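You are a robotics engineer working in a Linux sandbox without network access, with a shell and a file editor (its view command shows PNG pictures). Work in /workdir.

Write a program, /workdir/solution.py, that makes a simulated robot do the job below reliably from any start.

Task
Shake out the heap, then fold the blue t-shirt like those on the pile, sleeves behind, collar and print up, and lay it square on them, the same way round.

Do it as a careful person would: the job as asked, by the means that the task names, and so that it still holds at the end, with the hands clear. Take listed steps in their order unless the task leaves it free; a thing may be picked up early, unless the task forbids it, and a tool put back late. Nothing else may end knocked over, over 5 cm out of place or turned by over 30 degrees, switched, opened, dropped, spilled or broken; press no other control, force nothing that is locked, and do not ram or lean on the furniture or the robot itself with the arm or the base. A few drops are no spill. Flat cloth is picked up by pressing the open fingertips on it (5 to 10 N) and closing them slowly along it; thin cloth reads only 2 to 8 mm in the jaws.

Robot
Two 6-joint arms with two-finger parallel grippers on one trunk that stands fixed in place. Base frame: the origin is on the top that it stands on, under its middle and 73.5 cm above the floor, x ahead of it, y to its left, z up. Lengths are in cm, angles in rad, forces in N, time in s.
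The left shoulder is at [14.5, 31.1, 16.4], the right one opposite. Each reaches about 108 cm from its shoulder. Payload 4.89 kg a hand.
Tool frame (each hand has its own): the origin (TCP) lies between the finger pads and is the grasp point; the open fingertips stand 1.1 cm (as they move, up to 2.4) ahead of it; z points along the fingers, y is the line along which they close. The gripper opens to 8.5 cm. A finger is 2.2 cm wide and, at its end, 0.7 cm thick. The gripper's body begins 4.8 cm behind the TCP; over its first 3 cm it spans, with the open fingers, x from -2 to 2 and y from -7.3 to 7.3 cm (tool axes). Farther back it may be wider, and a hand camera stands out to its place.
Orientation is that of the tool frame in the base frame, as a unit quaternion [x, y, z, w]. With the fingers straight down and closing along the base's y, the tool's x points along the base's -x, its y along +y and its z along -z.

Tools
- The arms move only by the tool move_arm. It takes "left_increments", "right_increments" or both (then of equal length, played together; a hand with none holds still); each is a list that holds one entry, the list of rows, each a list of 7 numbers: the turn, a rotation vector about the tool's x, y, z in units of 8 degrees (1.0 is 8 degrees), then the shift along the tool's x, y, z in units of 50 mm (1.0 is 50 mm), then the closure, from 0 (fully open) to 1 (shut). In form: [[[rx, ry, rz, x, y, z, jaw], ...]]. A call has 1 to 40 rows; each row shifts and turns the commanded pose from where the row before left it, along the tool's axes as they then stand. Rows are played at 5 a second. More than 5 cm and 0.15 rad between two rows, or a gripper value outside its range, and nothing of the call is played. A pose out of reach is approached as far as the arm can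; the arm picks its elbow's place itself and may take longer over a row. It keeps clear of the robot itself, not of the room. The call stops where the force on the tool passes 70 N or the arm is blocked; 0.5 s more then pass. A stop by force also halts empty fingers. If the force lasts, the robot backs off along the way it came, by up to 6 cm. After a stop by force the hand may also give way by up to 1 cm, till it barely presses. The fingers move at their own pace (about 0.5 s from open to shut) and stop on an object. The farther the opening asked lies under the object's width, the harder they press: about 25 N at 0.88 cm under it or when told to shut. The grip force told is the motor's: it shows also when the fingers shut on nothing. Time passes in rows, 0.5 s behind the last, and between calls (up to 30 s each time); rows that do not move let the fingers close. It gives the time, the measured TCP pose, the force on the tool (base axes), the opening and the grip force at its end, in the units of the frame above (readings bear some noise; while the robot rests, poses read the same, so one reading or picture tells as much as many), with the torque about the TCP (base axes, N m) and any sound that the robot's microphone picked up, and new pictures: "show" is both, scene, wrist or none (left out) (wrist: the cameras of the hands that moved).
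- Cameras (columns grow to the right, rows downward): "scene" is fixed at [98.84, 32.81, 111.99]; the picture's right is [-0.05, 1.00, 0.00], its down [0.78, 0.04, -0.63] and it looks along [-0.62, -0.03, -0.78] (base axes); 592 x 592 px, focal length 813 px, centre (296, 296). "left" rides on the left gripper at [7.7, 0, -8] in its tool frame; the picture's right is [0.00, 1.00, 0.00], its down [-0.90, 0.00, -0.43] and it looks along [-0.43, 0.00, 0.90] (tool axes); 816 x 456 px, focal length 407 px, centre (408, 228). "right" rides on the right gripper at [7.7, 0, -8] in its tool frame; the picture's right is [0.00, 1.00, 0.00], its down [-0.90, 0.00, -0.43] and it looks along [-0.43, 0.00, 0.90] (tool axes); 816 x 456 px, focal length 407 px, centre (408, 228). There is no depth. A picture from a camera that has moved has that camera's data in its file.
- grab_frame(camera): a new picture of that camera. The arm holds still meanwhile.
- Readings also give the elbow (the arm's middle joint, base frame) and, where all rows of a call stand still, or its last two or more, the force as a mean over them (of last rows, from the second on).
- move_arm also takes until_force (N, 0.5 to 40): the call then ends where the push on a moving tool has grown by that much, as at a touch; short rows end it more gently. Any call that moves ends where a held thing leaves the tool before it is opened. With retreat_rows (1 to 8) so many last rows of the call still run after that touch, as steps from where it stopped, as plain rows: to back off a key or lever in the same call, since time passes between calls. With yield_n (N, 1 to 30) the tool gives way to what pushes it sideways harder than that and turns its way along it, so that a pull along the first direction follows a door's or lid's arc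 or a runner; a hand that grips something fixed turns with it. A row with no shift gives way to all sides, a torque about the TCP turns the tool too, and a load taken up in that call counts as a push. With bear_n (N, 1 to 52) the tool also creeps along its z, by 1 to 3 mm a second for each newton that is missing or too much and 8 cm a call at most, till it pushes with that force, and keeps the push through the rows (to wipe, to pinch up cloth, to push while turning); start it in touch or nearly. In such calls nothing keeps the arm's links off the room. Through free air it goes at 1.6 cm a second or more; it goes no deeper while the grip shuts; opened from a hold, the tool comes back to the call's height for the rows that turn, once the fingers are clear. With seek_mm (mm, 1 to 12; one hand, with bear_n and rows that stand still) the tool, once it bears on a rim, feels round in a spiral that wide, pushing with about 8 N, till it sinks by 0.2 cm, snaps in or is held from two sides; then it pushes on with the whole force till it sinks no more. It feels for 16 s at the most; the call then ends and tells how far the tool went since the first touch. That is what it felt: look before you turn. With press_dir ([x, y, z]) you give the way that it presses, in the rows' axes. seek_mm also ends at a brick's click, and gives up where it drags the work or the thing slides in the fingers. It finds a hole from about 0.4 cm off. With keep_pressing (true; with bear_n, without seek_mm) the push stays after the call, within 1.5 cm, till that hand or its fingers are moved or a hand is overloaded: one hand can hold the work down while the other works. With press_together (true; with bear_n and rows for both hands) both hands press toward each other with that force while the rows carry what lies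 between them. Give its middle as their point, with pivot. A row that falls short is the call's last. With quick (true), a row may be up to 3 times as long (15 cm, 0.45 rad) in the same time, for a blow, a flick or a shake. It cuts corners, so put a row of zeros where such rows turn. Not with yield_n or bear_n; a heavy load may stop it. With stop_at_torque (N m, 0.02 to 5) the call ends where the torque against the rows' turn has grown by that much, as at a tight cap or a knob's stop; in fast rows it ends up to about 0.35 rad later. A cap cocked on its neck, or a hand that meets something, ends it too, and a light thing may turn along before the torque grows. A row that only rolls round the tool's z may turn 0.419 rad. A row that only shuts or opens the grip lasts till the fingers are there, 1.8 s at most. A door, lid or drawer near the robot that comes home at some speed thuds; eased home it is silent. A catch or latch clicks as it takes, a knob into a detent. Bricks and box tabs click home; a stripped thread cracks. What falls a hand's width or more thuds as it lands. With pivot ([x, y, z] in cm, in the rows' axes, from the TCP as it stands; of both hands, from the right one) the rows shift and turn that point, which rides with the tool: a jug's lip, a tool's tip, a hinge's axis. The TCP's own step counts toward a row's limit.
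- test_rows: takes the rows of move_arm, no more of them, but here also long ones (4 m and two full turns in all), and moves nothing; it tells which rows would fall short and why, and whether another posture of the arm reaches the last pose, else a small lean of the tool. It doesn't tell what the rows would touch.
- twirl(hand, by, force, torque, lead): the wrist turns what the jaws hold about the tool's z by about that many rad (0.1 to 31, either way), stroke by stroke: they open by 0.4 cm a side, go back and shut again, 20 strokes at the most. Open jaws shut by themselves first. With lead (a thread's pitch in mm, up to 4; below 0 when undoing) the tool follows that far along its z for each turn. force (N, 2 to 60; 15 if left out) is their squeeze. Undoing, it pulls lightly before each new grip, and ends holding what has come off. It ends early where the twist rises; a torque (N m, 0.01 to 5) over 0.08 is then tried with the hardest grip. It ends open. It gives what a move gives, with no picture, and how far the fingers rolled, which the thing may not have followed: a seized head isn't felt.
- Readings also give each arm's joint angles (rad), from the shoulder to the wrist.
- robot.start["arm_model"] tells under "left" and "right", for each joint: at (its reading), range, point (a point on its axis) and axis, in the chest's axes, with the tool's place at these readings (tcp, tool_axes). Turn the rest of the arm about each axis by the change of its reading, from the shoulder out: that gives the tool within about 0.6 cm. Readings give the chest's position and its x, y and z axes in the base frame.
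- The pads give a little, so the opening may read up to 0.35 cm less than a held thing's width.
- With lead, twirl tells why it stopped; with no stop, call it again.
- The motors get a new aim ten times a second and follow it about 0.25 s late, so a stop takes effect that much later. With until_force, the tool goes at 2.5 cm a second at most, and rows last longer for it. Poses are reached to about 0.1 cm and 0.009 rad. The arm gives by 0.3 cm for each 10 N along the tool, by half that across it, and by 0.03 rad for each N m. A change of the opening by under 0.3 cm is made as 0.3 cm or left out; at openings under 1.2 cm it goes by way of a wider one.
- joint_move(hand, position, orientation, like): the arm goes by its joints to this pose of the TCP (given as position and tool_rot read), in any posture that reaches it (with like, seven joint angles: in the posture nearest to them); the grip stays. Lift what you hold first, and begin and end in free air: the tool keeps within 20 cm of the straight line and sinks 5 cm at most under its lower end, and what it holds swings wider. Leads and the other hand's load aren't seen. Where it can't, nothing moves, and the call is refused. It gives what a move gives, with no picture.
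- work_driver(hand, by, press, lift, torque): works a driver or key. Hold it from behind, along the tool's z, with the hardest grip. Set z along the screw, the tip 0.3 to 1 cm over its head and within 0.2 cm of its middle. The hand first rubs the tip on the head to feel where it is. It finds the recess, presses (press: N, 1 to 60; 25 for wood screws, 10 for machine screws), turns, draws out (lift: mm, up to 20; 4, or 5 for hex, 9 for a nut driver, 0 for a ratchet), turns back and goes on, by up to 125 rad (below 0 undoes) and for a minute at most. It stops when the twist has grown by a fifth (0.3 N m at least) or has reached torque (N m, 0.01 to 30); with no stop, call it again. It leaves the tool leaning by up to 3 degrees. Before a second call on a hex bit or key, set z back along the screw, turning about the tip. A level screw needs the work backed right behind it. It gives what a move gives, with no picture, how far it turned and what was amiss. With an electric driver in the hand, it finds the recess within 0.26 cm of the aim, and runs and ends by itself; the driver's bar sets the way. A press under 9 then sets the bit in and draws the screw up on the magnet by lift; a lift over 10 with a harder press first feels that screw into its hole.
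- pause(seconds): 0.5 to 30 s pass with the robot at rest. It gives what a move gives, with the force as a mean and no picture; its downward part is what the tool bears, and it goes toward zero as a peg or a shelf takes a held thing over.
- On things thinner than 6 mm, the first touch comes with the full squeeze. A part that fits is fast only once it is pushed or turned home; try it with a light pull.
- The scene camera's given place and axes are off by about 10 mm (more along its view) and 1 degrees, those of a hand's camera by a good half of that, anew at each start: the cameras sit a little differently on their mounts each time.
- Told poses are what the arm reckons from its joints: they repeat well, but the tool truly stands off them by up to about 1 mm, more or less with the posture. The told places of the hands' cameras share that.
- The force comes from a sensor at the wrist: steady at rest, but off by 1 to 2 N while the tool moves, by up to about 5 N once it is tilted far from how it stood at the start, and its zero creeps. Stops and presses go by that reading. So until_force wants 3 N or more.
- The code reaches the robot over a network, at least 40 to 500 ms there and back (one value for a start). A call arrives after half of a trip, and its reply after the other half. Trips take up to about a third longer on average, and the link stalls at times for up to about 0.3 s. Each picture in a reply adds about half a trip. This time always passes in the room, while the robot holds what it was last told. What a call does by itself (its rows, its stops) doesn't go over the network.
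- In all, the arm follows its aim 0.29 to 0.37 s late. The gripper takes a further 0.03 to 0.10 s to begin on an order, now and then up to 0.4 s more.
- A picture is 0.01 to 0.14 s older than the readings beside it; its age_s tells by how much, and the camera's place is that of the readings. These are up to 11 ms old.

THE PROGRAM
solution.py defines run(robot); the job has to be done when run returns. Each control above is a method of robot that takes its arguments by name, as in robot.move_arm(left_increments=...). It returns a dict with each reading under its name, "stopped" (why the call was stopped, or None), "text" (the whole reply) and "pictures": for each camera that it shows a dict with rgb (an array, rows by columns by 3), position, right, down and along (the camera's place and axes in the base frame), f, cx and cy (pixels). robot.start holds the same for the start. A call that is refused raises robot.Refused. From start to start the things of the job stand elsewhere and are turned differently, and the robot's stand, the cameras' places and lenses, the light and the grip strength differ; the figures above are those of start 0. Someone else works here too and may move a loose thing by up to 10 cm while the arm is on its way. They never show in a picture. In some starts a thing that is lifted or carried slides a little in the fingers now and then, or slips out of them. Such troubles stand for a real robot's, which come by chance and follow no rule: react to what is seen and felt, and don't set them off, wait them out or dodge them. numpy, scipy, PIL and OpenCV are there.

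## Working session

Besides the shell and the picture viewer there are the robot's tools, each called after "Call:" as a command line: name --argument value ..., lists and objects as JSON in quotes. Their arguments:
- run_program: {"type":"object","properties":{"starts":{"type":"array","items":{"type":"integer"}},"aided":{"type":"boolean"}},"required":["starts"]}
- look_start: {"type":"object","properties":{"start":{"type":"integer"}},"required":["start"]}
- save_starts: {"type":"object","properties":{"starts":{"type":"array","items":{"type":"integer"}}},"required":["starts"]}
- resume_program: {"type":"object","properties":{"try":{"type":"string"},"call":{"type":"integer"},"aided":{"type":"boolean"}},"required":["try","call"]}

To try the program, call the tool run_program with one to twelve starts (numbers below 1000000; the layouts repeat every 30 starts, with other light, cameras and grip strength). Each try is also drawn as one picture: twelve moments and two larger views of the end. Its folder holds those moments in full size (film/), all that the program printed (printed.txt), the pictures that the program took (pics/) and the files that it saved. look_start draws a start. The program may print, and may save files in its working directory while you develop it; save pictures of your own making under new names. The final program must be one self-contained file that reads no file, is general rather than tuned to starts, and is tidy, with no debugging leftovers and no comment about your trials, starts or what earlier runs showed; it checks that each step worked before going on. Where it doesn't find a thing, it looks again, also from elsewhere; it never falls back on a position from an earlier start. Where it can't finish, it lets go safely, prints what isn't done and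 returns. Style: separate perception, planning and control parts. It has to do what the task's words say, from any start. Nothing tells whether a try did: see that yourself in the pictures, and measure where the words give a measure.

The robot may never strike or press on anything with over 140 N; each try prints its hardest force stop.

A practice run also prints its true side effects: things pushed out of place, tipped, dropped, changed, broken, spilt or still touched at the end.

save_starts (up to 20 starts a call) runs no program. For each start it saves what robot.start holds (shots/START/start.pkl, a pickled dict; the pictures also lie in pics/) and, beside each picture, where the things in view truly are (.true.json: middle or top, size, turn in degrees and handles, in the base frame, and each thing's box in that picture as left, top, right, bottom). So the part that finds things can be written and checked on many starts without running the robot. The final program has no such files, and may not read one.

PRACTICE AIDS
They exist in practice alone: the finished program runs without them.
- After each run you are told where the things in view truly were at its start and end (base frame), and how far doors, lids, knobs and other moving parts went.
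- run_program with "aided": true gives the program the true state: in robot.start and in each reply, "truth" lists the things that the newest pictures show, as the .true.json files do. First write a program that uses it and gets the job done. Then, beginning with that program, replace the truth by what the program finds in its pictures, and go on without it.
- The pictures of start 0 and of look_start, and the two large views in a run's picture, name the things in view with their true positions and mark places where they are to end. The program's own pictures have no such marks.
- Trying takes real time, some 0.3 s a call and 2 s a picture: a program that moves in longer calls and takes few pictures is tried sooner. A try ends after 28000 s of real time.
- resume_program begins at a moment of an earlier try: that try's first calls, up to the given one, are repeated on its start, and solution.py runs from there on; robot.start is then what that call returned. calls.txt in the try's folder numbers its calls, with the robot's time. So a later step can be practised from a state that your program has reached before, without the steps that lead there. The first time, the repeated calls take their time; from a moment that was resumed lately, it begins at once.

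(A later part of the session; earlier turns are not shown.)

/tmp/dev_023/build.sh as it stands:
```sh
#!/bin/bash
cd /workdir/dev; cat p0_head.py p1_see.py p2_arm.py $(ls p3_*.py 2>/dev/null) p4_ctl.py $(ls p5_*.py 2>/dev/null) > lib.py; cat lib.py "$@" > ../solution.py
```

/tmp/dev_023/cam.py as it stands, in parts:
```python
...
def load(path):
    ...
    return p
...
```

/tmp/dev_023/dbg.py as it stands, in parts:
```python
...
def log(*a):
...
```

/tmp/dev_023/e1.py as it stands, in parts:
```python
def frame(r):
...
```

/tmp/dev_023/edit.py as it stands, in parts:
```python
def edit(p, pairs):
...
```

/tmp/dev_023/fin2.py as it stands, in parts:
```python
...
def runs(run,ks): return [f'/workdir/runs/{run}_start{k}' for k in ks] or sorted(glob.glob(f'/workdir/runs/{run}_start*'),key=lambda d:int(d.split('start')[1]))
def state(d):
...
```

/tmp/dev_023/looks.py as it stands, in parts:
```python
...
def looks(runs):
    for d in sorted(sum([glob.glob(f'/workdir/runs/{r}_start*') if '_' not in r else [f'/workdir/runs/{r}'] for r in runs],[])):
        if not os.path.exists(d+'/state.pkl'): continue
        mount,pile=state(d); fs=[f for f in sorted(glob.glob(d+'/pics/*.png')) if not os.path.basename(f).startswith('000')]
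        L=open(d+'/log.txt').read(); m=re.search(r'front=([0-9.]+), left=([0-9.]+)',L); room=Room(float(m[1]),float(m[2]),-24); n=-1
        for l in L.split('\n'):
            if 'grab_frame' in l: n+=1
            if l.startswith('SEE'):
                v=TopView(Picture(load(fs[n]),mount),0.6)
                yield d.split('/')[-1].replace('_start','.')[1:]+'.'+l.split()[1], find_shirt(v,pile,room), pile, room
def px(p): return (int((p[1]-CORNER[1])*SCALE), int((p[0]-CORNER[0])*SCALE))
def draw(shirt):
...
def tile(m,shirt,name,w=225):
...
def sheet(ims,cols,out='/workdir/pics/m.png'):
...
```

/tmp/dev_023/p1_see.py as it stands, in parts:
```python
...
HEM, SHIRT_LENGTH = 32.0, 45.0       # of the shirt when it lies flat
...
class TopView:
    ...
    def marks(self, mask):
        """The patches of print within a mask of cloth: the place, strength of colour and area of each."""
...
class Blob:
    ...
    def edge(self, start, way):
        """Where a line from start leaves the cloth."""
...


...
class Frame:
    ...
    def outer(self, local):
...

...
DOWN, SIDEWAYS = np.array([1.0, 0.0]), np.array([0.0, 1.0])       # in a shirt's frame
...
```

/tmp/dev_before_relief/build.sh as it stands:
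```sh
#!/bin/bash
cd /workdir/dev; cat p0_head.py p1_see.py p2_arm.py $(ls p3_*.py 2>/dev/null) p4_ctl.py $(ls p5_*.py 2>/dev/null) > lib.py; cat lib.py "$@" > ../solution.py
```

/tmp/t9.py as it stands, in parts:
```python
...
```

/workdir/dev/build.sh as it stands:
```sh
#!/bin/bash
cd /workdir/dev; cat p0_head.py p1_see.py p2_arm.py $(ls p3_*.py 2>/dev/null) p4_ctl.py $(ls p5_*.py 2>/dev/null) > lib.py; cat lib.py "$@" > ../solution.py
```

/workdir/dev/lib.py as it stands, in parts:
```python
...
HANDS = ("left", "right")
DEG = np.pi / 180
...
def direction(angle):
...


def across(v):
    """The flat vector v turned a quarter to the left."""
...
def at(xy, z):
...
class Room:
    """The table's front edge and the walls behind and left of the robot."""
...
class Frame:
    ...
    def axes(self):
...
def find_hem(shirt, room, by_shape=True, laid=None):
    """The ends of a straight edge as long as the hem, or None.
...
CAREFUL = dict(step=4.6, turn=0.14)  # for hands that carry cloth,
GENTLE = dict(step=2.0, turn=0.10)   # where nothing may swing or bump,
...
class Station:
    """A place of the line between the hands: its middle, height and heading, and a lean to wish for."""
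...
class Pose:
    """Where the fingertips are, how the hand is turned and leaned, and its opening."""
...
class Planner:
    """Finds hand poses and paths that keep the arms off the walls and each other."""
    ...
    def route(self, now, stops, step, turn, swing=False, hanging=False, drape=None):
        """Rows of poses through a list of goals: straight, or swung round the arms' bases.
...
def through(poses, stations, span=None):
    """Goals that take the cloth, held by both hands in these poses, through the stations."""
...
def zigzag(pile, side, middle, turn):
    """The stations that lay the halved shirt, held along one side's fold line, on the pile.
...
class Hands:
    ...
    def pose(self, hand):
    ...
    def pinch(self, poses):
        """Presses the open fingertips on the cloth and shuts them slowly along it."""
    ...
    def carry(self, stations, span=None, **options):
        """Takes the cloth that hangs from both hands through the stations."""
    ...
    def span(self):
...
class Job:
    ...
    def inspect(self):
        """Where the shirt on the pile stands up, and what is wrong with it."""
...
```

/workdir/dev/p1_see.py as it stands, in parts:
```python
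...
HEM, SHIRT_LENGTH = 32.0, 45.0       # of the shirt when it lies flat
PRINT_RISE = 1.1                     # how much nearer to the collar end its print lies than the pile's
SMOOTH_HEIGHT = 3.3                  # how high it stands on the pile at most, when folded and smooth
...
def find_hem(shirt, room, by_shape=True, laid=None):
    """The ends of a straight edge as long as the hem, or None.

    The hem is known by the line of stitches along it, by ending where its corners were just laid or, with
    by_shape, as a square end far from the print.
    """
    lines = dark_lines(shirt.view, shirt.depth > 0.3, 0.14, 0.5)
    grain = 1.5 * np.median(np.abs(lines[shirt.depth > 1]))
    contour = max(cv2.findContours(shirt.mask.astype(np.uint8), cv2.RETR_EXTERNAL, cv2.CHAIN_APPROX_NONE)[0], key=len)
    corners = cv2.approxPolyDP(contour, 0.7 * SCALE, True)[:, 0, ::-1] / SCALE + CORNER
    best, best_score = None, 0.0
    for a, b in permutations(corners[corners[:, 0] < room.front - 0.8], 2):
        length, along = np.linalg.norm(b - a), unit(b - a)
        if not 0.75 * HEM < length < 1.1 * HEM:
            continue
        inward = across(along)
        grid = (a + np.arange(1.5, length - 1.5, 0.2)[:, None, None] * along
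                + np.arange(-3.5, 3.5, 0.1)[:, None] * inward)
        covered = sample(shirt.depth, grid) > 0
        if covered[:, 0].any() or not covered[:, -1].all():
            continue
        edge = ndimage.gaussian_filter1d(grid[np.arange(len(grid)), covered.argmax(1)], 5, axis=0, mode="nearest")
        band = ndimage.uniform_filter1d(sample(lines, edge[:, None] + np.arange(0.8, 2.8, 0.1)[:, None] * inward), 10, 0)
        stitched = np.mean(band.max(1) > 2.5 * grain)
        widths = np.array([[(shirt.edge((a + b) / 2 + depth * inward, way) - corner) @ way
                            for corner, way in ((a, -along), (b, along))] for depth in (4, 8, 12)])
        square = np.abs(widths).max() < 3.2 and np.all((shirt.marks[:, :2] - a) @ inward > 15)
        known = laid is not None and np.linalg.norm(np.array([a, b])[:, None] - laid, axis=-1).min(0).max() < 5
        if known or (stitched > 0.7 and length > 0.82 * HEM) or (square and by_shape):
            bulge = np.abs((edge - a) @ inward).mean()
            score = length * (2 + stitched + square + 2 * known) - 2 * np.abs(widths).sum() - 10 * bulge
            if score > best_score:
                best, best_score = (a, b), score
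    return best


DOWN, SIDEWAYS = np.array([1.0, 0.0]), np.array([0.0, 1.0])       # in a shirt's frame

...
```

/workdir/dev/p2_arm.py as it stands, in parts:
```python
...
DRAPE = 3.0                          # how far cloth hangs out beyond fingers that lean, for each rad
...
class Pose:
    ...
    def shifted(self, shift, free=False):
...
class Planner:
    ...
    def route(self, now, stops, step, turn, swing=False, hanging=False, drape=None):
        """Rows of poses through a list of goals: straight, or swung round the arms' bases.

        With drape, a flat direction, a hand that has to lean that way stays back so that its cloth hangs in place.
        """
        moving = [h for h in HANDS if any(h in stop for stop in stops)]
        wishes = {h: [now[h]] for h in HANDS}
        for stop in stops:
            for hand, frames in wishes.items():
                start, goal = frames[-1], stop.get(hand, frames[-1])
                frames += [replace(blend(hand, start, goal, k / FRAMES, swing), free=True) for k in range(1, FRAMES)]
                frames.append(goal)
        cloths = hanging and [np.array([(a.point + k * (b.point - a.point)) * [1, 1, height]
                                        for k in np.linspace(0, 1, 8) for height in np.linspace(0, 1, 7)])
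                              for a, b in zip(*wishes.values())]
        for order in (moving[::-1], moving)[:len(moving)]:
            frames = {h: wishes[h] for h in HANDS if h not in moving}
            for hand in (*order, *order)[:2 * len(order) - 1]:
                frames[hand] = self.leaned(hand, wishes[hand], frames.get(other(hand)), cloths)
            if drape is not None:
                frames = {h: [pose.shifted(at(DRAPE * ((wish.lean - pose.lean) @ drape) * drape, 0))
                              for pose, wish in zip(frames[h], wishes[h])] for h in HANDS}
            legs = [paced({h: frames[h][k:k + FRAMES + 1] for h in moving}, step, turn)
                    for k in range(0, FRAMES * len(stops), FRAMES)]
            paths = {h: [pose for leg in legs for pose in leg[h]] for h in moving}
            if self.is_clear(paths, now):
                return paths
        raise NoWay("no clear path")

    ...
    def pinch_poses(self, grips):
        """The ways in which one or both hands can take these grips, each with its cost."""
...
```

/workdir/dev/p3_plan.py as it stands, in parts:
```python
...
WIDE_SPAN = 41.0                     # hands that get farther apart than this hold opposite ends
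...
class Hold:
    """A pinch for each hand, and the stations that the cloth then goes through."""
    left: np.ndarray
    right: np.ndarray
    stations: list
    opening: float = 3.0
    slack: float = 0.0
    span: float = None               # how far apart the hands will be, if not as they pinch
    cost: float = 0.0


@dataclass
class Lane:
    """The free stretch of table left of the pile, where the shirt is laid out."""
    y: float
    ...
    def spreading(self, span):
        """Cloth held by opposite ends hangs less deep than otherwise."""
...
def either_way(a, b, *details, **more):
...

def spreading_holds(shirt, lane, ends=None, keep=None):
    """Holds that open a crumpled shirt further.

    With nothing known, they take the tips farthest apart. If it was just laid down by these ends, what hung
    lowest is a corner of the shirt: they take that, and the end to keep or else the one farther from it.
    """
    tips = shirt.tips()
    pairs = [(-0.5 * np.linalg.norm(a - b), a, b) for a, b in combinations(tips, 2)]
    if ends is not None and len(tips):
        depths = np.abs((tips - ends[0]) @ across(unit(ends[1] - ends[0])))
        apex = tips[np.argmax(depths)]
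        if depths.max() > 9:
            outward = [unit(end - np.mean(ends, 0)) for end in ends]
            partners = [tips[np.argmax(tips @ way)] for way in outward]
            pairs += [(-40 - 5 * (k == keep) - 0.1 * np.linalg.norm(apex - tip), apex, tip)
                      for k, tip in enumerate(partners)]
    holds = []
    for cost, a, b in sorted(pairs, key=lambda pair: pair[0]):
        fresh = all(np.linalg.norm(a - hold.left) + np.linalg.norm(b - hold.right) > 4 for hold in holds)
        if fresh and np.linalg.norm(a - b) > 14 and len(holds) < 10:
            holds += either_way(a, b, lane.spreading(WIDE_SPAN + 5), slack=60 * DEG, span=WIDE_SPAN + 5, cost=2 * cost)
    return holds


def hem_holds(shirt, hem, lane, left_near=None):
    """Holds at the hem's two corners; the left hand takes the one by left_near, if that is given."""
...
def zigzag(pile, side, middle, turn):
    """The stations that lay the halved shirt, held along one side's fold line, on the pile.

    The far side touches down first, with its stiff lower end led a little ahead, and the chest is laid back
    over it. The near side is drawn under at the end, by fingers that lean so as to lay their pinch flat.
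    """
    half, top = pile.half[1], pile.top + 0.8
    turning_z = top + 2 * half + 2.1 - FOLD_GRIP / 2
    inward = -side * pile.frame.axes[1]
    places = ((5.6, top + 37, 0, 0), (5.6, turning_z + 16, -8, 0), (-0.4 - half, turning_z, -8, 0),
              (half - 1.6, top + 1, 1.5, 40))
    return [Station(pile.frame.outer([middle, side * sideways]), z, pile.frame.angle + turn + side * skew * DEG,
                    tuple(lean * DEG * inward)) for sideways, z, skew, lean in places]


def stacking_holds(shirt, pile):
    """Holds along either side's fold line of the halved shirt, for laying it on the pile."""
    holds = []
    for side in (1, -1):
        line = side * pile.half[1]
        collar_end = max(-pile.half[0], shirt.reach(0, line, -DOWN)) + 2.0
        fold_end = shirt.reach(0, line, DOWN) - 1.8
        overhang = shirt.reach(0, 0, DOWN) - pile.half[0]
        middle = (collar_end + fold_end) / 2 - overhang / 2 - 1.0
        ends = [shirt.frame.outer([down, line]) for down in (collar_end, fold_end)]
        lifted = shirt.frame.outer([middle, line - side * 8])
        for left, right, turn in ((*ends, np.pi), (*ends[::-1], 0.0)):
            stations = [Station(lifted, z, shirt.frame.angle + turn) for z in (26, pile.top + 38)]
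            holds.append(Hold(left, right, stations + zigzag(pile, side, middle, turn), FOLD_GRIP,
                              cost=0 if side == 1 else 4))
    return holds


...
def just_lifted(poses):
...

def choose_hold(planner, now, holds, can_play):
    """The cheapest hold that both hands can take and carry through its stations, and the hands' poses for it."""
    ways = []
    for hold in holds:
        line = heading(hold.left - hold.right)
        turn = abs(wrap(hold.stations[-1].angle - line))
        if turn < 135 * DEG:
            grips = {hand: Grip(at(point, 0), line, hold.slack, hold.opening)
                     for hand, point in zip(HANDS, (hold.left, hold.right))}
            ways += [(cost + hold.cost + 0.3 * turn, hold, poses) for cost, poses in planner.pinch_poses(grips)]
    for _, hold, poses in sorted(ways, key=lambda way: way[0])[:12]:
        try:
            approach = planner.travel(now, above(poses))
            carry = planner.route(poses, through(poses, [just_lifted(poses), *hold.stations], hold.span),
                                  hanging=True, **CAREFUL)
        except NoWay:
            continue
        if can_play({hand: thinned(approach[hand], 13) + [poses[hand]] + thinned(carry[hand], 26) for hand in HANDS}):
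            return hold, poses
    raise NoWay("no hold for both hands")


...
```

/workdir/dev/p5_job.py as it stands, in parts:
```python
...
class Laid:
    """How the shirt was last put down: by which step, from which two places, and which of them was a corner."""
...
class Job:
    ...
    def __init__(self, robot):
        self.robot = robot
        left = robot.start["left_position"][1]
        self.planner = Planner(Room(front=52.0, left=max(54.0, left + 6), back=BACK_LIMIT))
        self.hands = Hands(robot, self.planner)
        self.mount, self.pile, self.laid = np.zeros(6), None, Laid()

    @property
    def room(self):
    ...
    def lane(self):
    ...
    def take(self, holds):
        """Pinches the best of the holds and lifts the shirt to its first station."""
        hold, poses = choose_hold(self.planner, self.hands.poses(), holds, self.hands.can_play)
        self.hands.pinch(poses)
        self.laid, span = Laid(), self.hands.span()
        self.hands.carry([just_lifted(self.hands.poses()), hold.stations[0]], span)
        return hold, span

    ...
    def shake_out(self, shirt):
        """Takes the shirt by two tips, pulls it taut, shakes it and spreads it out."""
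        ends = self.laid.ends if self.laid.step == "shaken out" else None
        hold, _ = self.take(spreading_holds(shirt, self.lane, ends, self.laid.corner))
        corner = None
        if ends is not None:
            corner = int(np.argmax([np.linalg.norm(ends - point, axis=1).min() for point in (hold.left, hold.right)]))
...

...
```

```bash
cd /workdir; cat > dev/leans.py <<'E'
#!/usr/bin/env python3
"""leans.py run starts: the leans of the hands while laying, replanned from the logged hold"""
import sys,re; sys.path.insert(0,'/workdir/dev')
from looks import *
from fin2 import runs
for d in runs(sys.argv[1],sys.argv[2:]):
    L=open(d+'/log.txt').read()
    if 'HALVED True' not in L: continue
    mount,pile=state(d); m=re.search(r'front=([0-9.]+), left=([0-9.]+)',L); room=Room(float(m[1]),float(m[2]),-24)
    H=eval(re.search(r'HALVED True.*?HOLD (\{.*?\})',L,re.S)[1]); P=Planner(room); F=pile.frame
    poses={h:Pose(at(v[0],0),v[1]*DEG,np.array(v[2])*DEG,0.0) for h,v in H.items()}
    turn=0.0 if H['left'][0][0]>H['right'][0][0] else np.pi
    S=zigzag(pile,1,-0.4,turn); span=19.2
    now=through(poses,[Station(np.array([36,15.]),26,turn),S[0]],span)[-1]
    r=P.route(poses,through(poses,[Station(np.array([36,15.]),26,turn),S[0]],span),hanging=True,**CAREFUL); now={h:r[h][-1] for h in HANDS}
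    r=P.route(now,through(now,S[1:3],span),hanging=True,**GENTLE); n=len(r['left']); out=d[-2:]+(' L@fold ' if turn==0 else ' R@fold ')
    for i in (n//3,2*n//3,n-1): out+=' | '+' '.join(str((F.axes@r[h][i].lean/DEG).round().astype(int)) for h in HANDS)
    now={h:r[h][-1] for h in HANDS}; r=P.route(now,through(now,S[3:],span),hanging=True,**GENTLE)
    print(out,'|| end',' '.join(str((F.axes@r[h][-1].lean/DEG).round().astype(int)) for h in HANDS))
E
python3 dev/leans.py 024; python3 dev/leans.py 022; python3 /tmp/t9.py 022 s2;  python3 /tmp/t9.py 023 s1 2>&1 | tail -13
```

```text
34 L@fold  | [-14   4] [-7 -8] | [-18  10] [-16 -21] | [-17  15] [-18 -26] || end [-14 -15] [-10 -37]
37 R@fold  | [  2 -10] [0 0] | [  5 -19] [0 0] | [ -5 -22] [0 0] || end [  0 -40] [  0 -40]
39 L@fold  | [-19   7] [-13  -6] | [-28  11] [-22  -2] | [-28  11] [-22  -2] || end [-15 -23] [ -9 -36]
40 L@fold  | [-10   0] [0 0] | [-20   0] [-10 -10] | [-30   0] [-20 -10] || end [-10 -30] [  0 -40]
41 L@fold  | [-21  -8] [-11  -9] | [-52 -24] [-30  -7] | [-53 -25] [-31  -7] || end [  0 -40] [  0 -40]
50 L@fold  | [-15 -65] [-12   7] | [ -5 -63] [-12   7] | [ 17 -68] [-12   7] || end [ -7 -52] [-17 -13]
55 L@fold  | [-19   5] [-3 -9] | [-29   8] [-12  -7] | [-29   8] [-15 -17] || end [  0 -40] [  0 -40]
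57 L@fold  | [-19 -29] [-15  20] | [-15 -26] [-4 14] | [ -6 -31] [-4 14] || end [ -5 -49] [-14  15]
58 L@fold  | [-10  -3] [0 0] | [-10  -3] [0 0] | [-10  -3] [  3 -10] || end [-10 -43] [  0 -40]
59 L@fold  | [-16 -24] [-10  -2] | [-30 -45] [-28  -6] | [-31 -47] [-29  -6] || end [-10 -42] [  0 -40]
33 L@fold  | [-10   1] [0 0] | [-15   2] [-6 -9] | [-20   2] [-11  -9] || end [ -9 -29] [  0 -40]
36 L@fold  | [-20   1] [-10   1] | [-31  -8] [-20   1] | [-31  -8] [-20   1] || end [-10 -39] [  0 -40]
45 L@fold  | [-14   5] [-8 -8] | [-28  10] [-22  -3] | [-28  10] [-22  -3] || end [-15 -24] [ -6 -27]
46 R@fold  | [  5 -13] [0 0] | [  5 -13] [0 0] | [  5 -13] [0 0] || end [ -4 -49] [ -5 -27]
47 R@fold  | [10  2] [0 0] | [10  2] [0 0] | [10  2] [0 0] || end [  0 -40] [ -2 -30]
48 L@fold  | [-18   7] [-3 -9] | [-28  11] [-13  -6] | [-28  11] [-13  -6] || end [-15 -24] [ -9 -36]
49 R@fold  | [  5 -13] [0 0] | [  5 -13] [0 0] | [  5 -13] [0 0] || end [ -4 -49] [ -5 -27]
50 L@fold  | [-15 -65] [-12   7] | [ -5 -63] [-12   7] | [ 17 -68] [-12   7] || end [ -7 -52] [-17 -13]
51 R@fold  | [  2 -10] [0 0] | [  3 -20] [0 0] | [  3 -20] [0 0] || end [  0 -40] [  0 -40]
52 L@fold  | [-10  -1] [0 0] | [-25  -3] [-15  -2] | [-30  -3] [-20  -2] || end [-11 -31] [  0 -40]
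53 R@fold  | [ 5 -9] [0 0] | [ 5 -9] [0 0] | [ 5 -9] [0 0] || end [  0 -40] [  0 -40]
57 L@fold  | [-19 -29] [-15  20] | [-15 -26] [-4 14] | [ -7 -31] [-4 14] || end [ -5 -49] [-14  15]
33 | s2 print [-1.2 -0.6] -3.9 far [-10.5 -11.  -11.3] near [8.9 8.8 8.5] bot [10.2 10.7 10.6]
36 | s2 print [-2.1 -0.5] -3.2 far [-10.8 -11.4 -11.5] near [8.9 8.9 8.7] bot [10.5 10.9 10.6]
45 | s2 print [-1.6 -0.7] -5.7 far [-10.9 -11.2 -11.5] near [9.2 9.  8.7] bot [10.4 10.7 10.5]
46 | s2 print [-1.2 -0.1] -3.8 far [-10.4 -10.9 -11.2] near [9.2 8.9 9. ] bot [10.8 10.9 11. ]
47 | s2 print [-1.3 -0.9] -3.3 far [-11.2 -11.5 -11.5] near [9.1 9.1 8.8] bot [10.4 10.8 11. ]
48 | s2 print [-1.9 -0.8] -3.8 far [-10.9 -11.3 -10.6] near [8.7 8.8 8.5] bot [10.5 10.9 10.5]
49 | s2 print [-1.8  0.3] -6.3 far [-11.1 -11.2 -11.4] near [9.9 9.5 9.4] bot [11.  10.9 11.4]
50 | s2 print [-1.1 -0.8] 2.0 far [-10.9 -12.1 -12.3] near [10.3  9.6  9.3] bot [11.2 10.8 11.1]
51 | s2 print [-1.  -0.5] -1.4 far [-10.9 -11.3 -11.6] near [9.  8.9 9. ] bot [10.9 10.8 10.8]
52 | s2 print [-2.2 -0.7] -2.9 far [-10.7 -11.  -11.2] near [9.1 8.9 8.6] bot [10.4 10.7 10.7]
53 | s2 print [-1.  -0.6] -3.9 far [-10.5 -11.  -11.1] near [8.9 8.9 8.7] bot [10.7 10.7 11. ]
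57 | s2 print [-0.8 -0.7] 0.7 far [-11.3 -11.6 -11.8] near [9.2 9.  9.1] bot [10.7 11.2 10.8]
30 | s1 print [-1.3 -0.5] -0.4 far [-10.2 -10.4 -10.3] near [9.9 9.9 9.7] bot [11.  11.  10.6]
31 | s1 print [-1.6 -0.6] -1.3 far [-10.7 -10.5  -9.2] near [10.1 10.1 10. ] bot [11.1 10.9 11.1]
34 | s1 print [-1.7 -0.6] -1.2 far [-8.9 -8.9 -9. ] near [ 9.3  9.9 10. ] bot [10.4 12.1 11.2]
35 | s1 print [-0.7  0.1] -0.5 far [-9.2 -9.8 -8.8] near [ 9.7  9.9 10.4] bot [10.6 11.  11. ]
38 | s1 print [-1.8  0.1] -4.1 far [ -8.8 -10.1 -10.8] near [9.7 9.8 9.8] bot [12.3 11.5 12.2]
39 | s1 print [-0.7 -0.6] 0.0 far [-10.2 -10.   -8.7] near [ 9.8 10.1 10.5] bot [10.8 11.1 10.8]
41 | s1 print [-1.5 -0.2] -1.0 far [-9.  -9.1 -8.9] near [ 9.6  9.7 10. ] bot [10.5 10.9 10.7]
43 | s1 print [-1.9  0.1] -2.6 far [ -9.9 -10.   -9.2] near [9.8 9.8 9.7] bot [10.6 11.1 10.9]
50 | s1 print [-0.6 -0.4] 1.1 far [-11.  -11.8 -10.3] near [10.5 10.2 10.2] bot [11.7 11.1 11. ]
54 | s1 print [-2.  -0.8] -2.4 far [-9.3 -9.4 -8.7] near [9.  9.1 8.7] bot [10.5 10.8 10.5]
56 | s1 print [-0.6 -0.4] 1.3 far [-9.7 -8.9 -9. ] near [ 9.4  9.8 10.1] bot [10.6 11.4 10.8]
57 | s1 print [-1.4 -0.4] 1.0 far [ -9.5 -10.7  -9.8] near [9.3 9.2 9.7] bot [10.8 11.2 11. ]
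```

```bash
cd /workdir/dev; bash build.sh; cat > /tmp/t15.py <<'E'
import sys; sys.path.insert(0,'/workdir/dev')
from looks import *
out={}
for name,shirt,pile,room in looks(['021','023','024']):
    if shirt is None: continue
    h=find_hem(shirt,room); out[name]=None if h is None else np.round(h,1).tolist()
pickle.dump(out,open(sys.argv[1],'wb')); print(len(out),sum(v is not None for v in out.values()))
E
sed -i "s/if 'grab_frame' in l: n+=1/if 'grab_frame' in l and l.startswith('#'): n+=1/" looks.py; timeout 570 python3 /tmp/t15.py /tmp/hem_old.pkl
```

```text
256 91
```

```bash
cd /workdir/dev; cat > /tmp/e2.py <<'E'
import sys; sys.path.insert(0,'/workdir/dev')
from edit import edit
edit('/workdir/dev/p1_see.py',[
('''    by_shape, as a square end far from the print.
''','''    by_shape, as a square end far from the print. A corner that is folded away is told where it belongs.
'''),
('if not 0.75 * HEM < length < 1.1 * HEM:','if not 0.6 * HEM < length < 1.1 * HEM:'),
(('''        widths = np.array([[(shirt.edge''','''    return best


DOWN'''),'''        widths = np.array([[(shirt.edge((a + b) / 2 + depth * inward, way) - corner) @ way
                            for corner, way in ((a, -along), (b, along))] for depth in (4, 8, 12, 16)])
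        trunk = abs(length + widths[2].sum() - HEM) < 3 and np.abs(widths[3] - widths[2]).max() < 1.5
        whole = length > 0.75 * HEM
        square = whole and np.abs(widths[:3]).max() < 3.2 and np.all((shirt.marks[:, :2] - a) @ inward > 15)
        known = whole and laid is not None and np.linalg.norm(np.array([a, b])[:, None] - laid, axis=-1).min(0).max() < 5
        if known or (stitched > 0.7 and (trunk or length > 0.82 * HEM)) or (square and by_shape):
            bulge = np.abs((edge - a) @ inward).mean()
            score = length * (2 + stitched + square + 2 * known) - 2 * np.abs(widths[:3]).sum() - 10 * bulge
            missing = np.where(trunk & (widths[2] > 3.2), widths[2], 0)
            if score > best_score:
                best, best_score = (a - missing[0] * along, b + missing[1] * along), score
'''),
('PRINT_RISE = 1.1 ','PRINT_RISE = 0.8 '),
])
edit('/workdir/dev/p2_arm.py',[
('''        With drape, a flat direction, a hand that has to lean that way stays back so that its cloth hangs in place.
''','''        With drape, a flat direction, hands that have to lean that way stay back so that their cloth hangs in place.
'''),
(('''                frames = {h: [pose.shifted(at(DRAPE''','''            legs = [paced'''),'''                leans = np.mean([[(pose.lean - wish.lean) @ drape for pose, wish in zip(frames[h], wishes[h])]
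                                 for h in HANDS], axis=0)
                frames = {h: [pose.shifted(at(-DRAPE * lean * drape, 0)) for pose, lean in zip(frames[h], leans)]
                          for h in HANDS}
'''),
])
edit('/workdir/dev/p3_plan.py',[
('''    places = ((5.6, top + 37, 0, 0), (5.6, turning_z + 16, -8, 0), (-0.4 - half, turning_z, -8, 0),
              (half - 1.6, top + 1, 1.5, 40))''','''    places = ((3.6, top + 37, 0, 0), (3.6, turning_z + 16, -4, 0), (-2.4 - half, turning_z, -4, 0),
              (half - 0.6, top + 1, 1, 40))'''),
('- overhang / 2 - 1.0','- overhang / 2 - 0.4'),
('''        ends = [shirt.frame.outer([down, line]) for down in (collar_end, fold_end)]
''','''        ends = [shirt.frame.outer([down, line + side * out]) for down, out in ((collar_end, 0.45), (fold_end, -0.45))]
'''),
('''    """Holds along either side's fold line of the halved shirt, for laying it on the pile."""
''','''    """Holds along either side's fold line of the halved shirt; the soft collar end gathers more, so it is held wider."""
'''),
('''def spreading_holds(shirt, lane, ends=None, keep=None):
    """Holds that open a crumpled shirt further.

    With nothing known, they take the tips farthest apart. If it was just laid down by these ends, what hung
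    lowest is a corner of the shirt: they take that, and the end to keep or else the one farther from it.
    """
    tips = shirt.tips()
    pairs = [(-0.5 * np.linalg.norm(a - b), a, b) for a, b in combinations(tips, 2)]
    if ends is not None and len(tips):
''','''def spreading_holds(shirt, lane, down=None, ends=None, keep=None):
    """Holds that open a crumpled shirt further.

    With nothing known, they take the tips farthest apart. If the way down from its collar is known, they take the
    sleeves. If it was just laid down by these ends, what hung lowest is a corner of the shirt: they take that,
    and the end to keep or else the one farther from it.
    """
    tips = shirt.tips()
    pairs = [(-0.5 * np.linalg.norm(a - b), a, b) for a, b in combinations(tips, 2)]
    if down is not None and len(tips):
        pairs.append((-60, *(tips[np.argmax(tips @ (sign * across(down) - 0.3 * down))] for sign in (1, -1))))
    if ends is not None and len(tips):
'''),
('''def choose_hold(planner, now, holds, can_play):
    """The cheapest hold that both hands can take and carry through its stations, and the hands' poses for it."""
''','''def choose_hold(planner, now, holds, failed, can_play):
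    """The cheapest hold that both hands can take and carry through its stations, and the hands' poses for it.

    Holds like those that failed come last.
    """
'''),
('''            ways += [(cost + hold.cost + 0.3 * turn, hold, poses) for cost, poses in planner.pinch_poses(grips)]
''','''            doubt = 100 * sum(hold.is_like(earlier) for earlier in failed)
            ways += [(cost + hold.cost + 0.3 * turn + doubt, hold, poses) for cost, poses in planner.pinch_poses(grips)]
'''),
('''    cost: float = 0.0

''','''    cost: float = 0.0

    def is_like(self, hold):
        return np.linalg.norm(self.left - hold.left) + np.linalg.norm(self.right - hold.right) < 4

'''),
(('''        fresh = all(np.linalg''','''    return holds


def hem_holds'''),'''        ways = either_way(a, b, lane.spreading(WIDE_SPAN + 5), slack=60 * DEG, span=WIDE_SPAN + 5, cost=2 * cost)
        if np.linalg.norm(a - b) > 14 and len(holds) < 10 and not any(ways[0].is_like(hold) for hold in holds):
            holds += ways
'''),
])
edit('/workdir/dev/p5_job.py',[
('''        self.mount, self.pile, self.laid = np.zeros(6), None, Laid()
''','''        self.mount, self.pile, self.laid = np.zeros(6), None, Laid()
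        self.failed = []                 # holds tried since the shirt was last lifted
'''),
('''        hold, poses = choose_hold(self.planner, self.hands.poses(), holds, self.hands.can_play)
        self.hands.pinch(poses)
        self.laid, span = Laid(), self.hands.span()
        self.hands.carry([just_lifted(self.hands.poses()), hold.stations[0]], span)
''','''        hold, poses = choose_hold(self.planner, self.hands.poses(), holds, self.failed, self.hands.can_play)
        self.failed.append(hold)
        self.hands.pinch(poses)
        self.laid, span = Laid(), self.hands.span()
        self.hands.carry([just_lifted(self.hands.poses()), hold.stations[0]], span)
        self.failed.clear()
'''),
('''        hold, _ = self.take(spreading_holds(shirt, self.lane, ends, self.laid.corner))
''','''        outward = direction(0) if self.laid.step in ("laid flat", "halved") else None
        down = shirt.frame.axes[0] if shirt.frame else outward
        hold, _ = self.take(spreading_holds(shirt, self.lane, down, ends, self.laid.corner))
'''),
])
E
python3 /tmp/e2.py && bash build.sh && timeout 570 python3 /tmp/t15.py /tmp/hem_new.pkl && python3 - <<'E'
import pickle
a=pickle.load(open('/tmp/hem_old.pkl','rb')); b=pickle.load(open('/tmp/hem_new.pkl','rb'))
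for k in a:
    if a[k]!=b[k]: print(k,a[k],b[k])
E
```

```text
256 91
23.34.13 [[51.2, 40.6], [24.2, 33.6]] [[51.2, 40.6], [18.2, 32.1]]
23.56.8 [[50.4, 38.2], [23.8, 45.0]] [[54.7, 37.1], [23.8, 45.0]]
```

```bash
cd /workdir/dev; python3 - <<'E'
from edit import edit
edit('p3_plan.py',[("doubt = 100 * sum(hold.is_like(earlier) for earlier in failed)","doubt = 100 * (sum(hold.is_like(earlier) for earlier in failed) // 2)"),
("Holds like those that failed come last.","Holds like those that failed twice come last.")])
E
bash build.sh; cat > /tmp/t16.py <<'E'
import sys,inspect; sys.path.insert(0,'/workdir/dev')
import lib
from looks import *
src=inspect.getsource(find_hem).replace("        if known or","        print('   ',a.round(1),b.round(1),round(length,1),'st',round(stitched,2),trunk,square,widths.round(1).tolist())\n        if known or")
exec(src,lib.__dict__)
for name,shirt,pile,room in looks(['024_start44']):
    if name.endswith('.6'): print(lib.find_hem(shirt,room))
E
python3 /tmp/t16.py; cat > /tmp/t17.py <<'E'
import sys; sys.path.insert(0,'/workdir/dev')
from looks import *
ims=[]
for name,shirt,pile,room in looks(sys.argv[1].split(',')):
    if shirt is None or int(name.split('.')[-1])<int(sys.argv[2]): continue
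    m=draw(shirt); h=find_hem(shirt,room)
    if h: cv2.line(m,px(h[0]),px(h[1]),(255,0,255),2)
    ims.append(tile(m,shirt,name+(' F' if shirt.frame else ''),170))
sheet(ims,10); print(len(ims))
E
python3 /tmp/t17.py 023_start30,023_start34,023_start41,023_start56,023_start38,023_start54,023_start43 6
```

```text
70
```

View /workdir/pics/m.png

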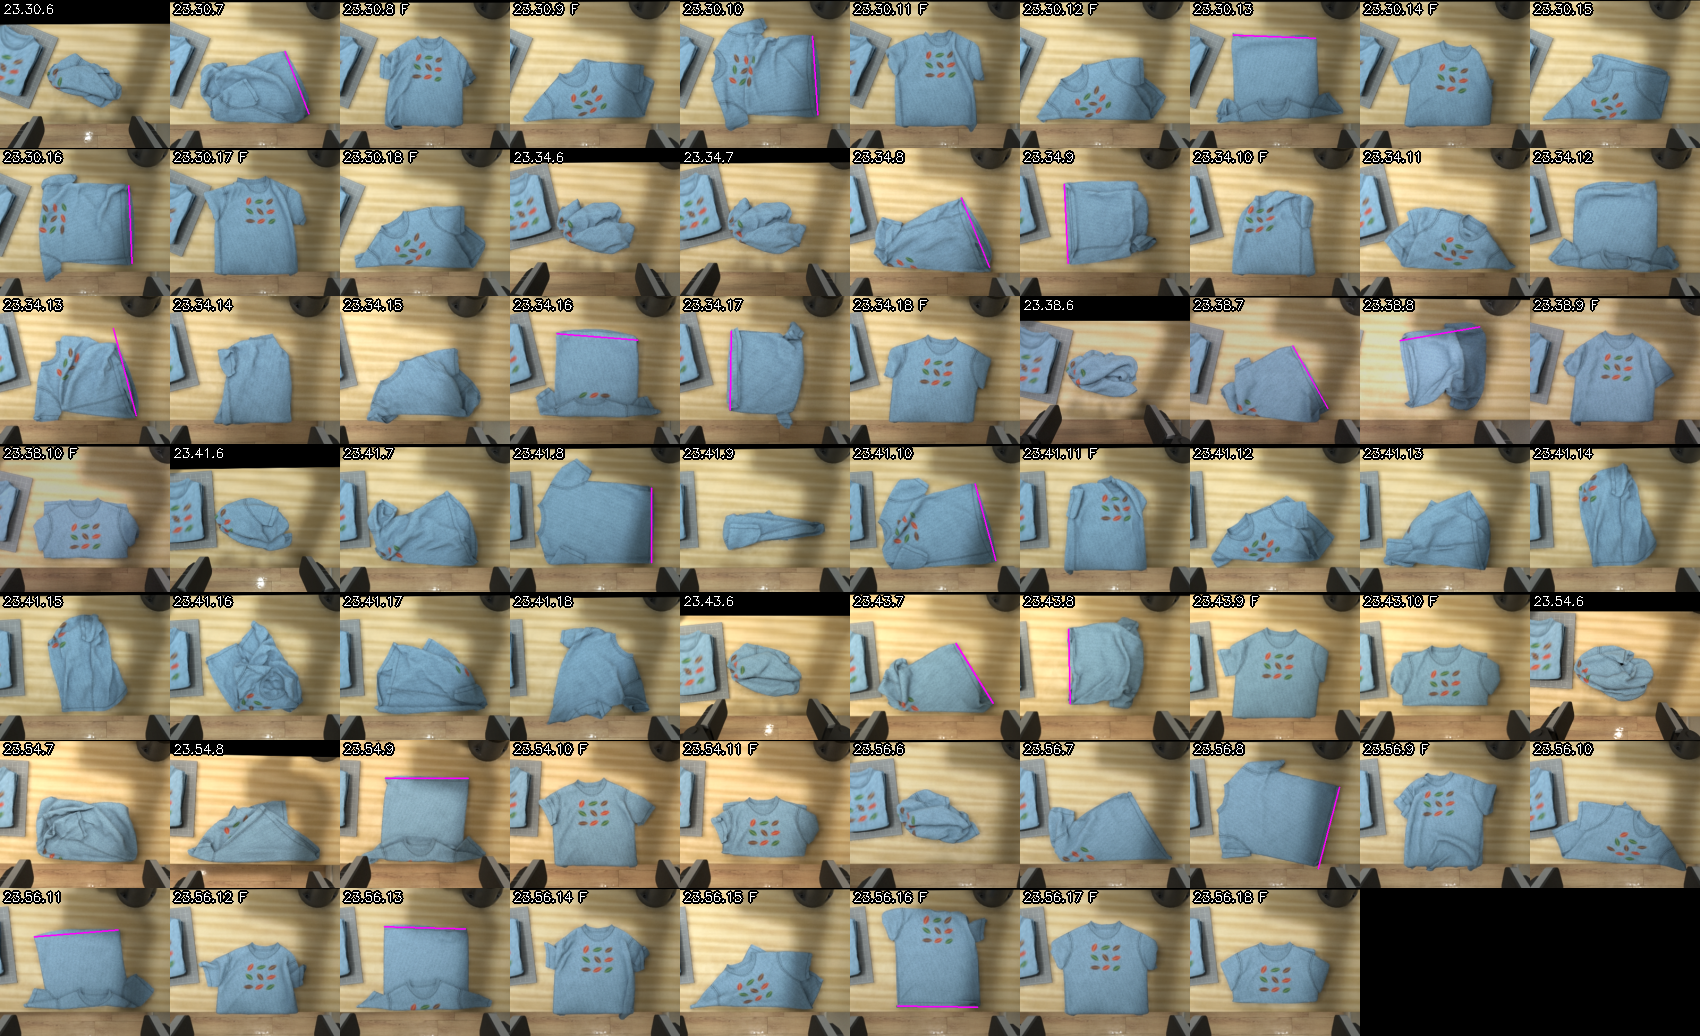

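```bash
cd /workdir && cat dev/build.sh && wc -l dev/p*.py && bash dev/build.sh dbg.py && time python3 dev/dry.py 0 13 20 27 8 5 2>&1 | tail -60
```

```text
#!/bin/bash
cd /workdir/dev; cat p0_head.py p1_see.py p2_arm.py $(ls p3_*.py 2>/dev/null) p4_ctl.py $(ls p5_*.py 2>/dev/null) > lib.py; cat lib.py "$@" > ../solution.py
   56 dev/p0_head.py
  464 dev/p1_see.py
  333 dev/p2_arm.py
  205 dev/p3_plan.py
  127 dev/p4_ctl.py
  276 dev/p5_job.py
   14 dev/prof.py
 1475 total
0 158 18 shirt shaken out | shirt turned | shirt laid flat | shirt halved | shirt stacked
13 133 16 shirt shaken out | shirt laid flat | shirt halved | shirt stacked
20 185 22 shirt shaken out | shirt turned | shirt laid flat | shirt halved | shirt stacked
27 153 17 shirt shaken out | shirt laid flat | shirt halved | shirt stacked
8 131 14 shirt shaken out | shirt laid flat | shirt halved | shirt stacked
5 157 13 shirt shaken out | shirt turned | shirt laid flat | shirt halved | shirt stacked
real	1m44.238s
user	1m32.693s
sys	0m4.244s
```

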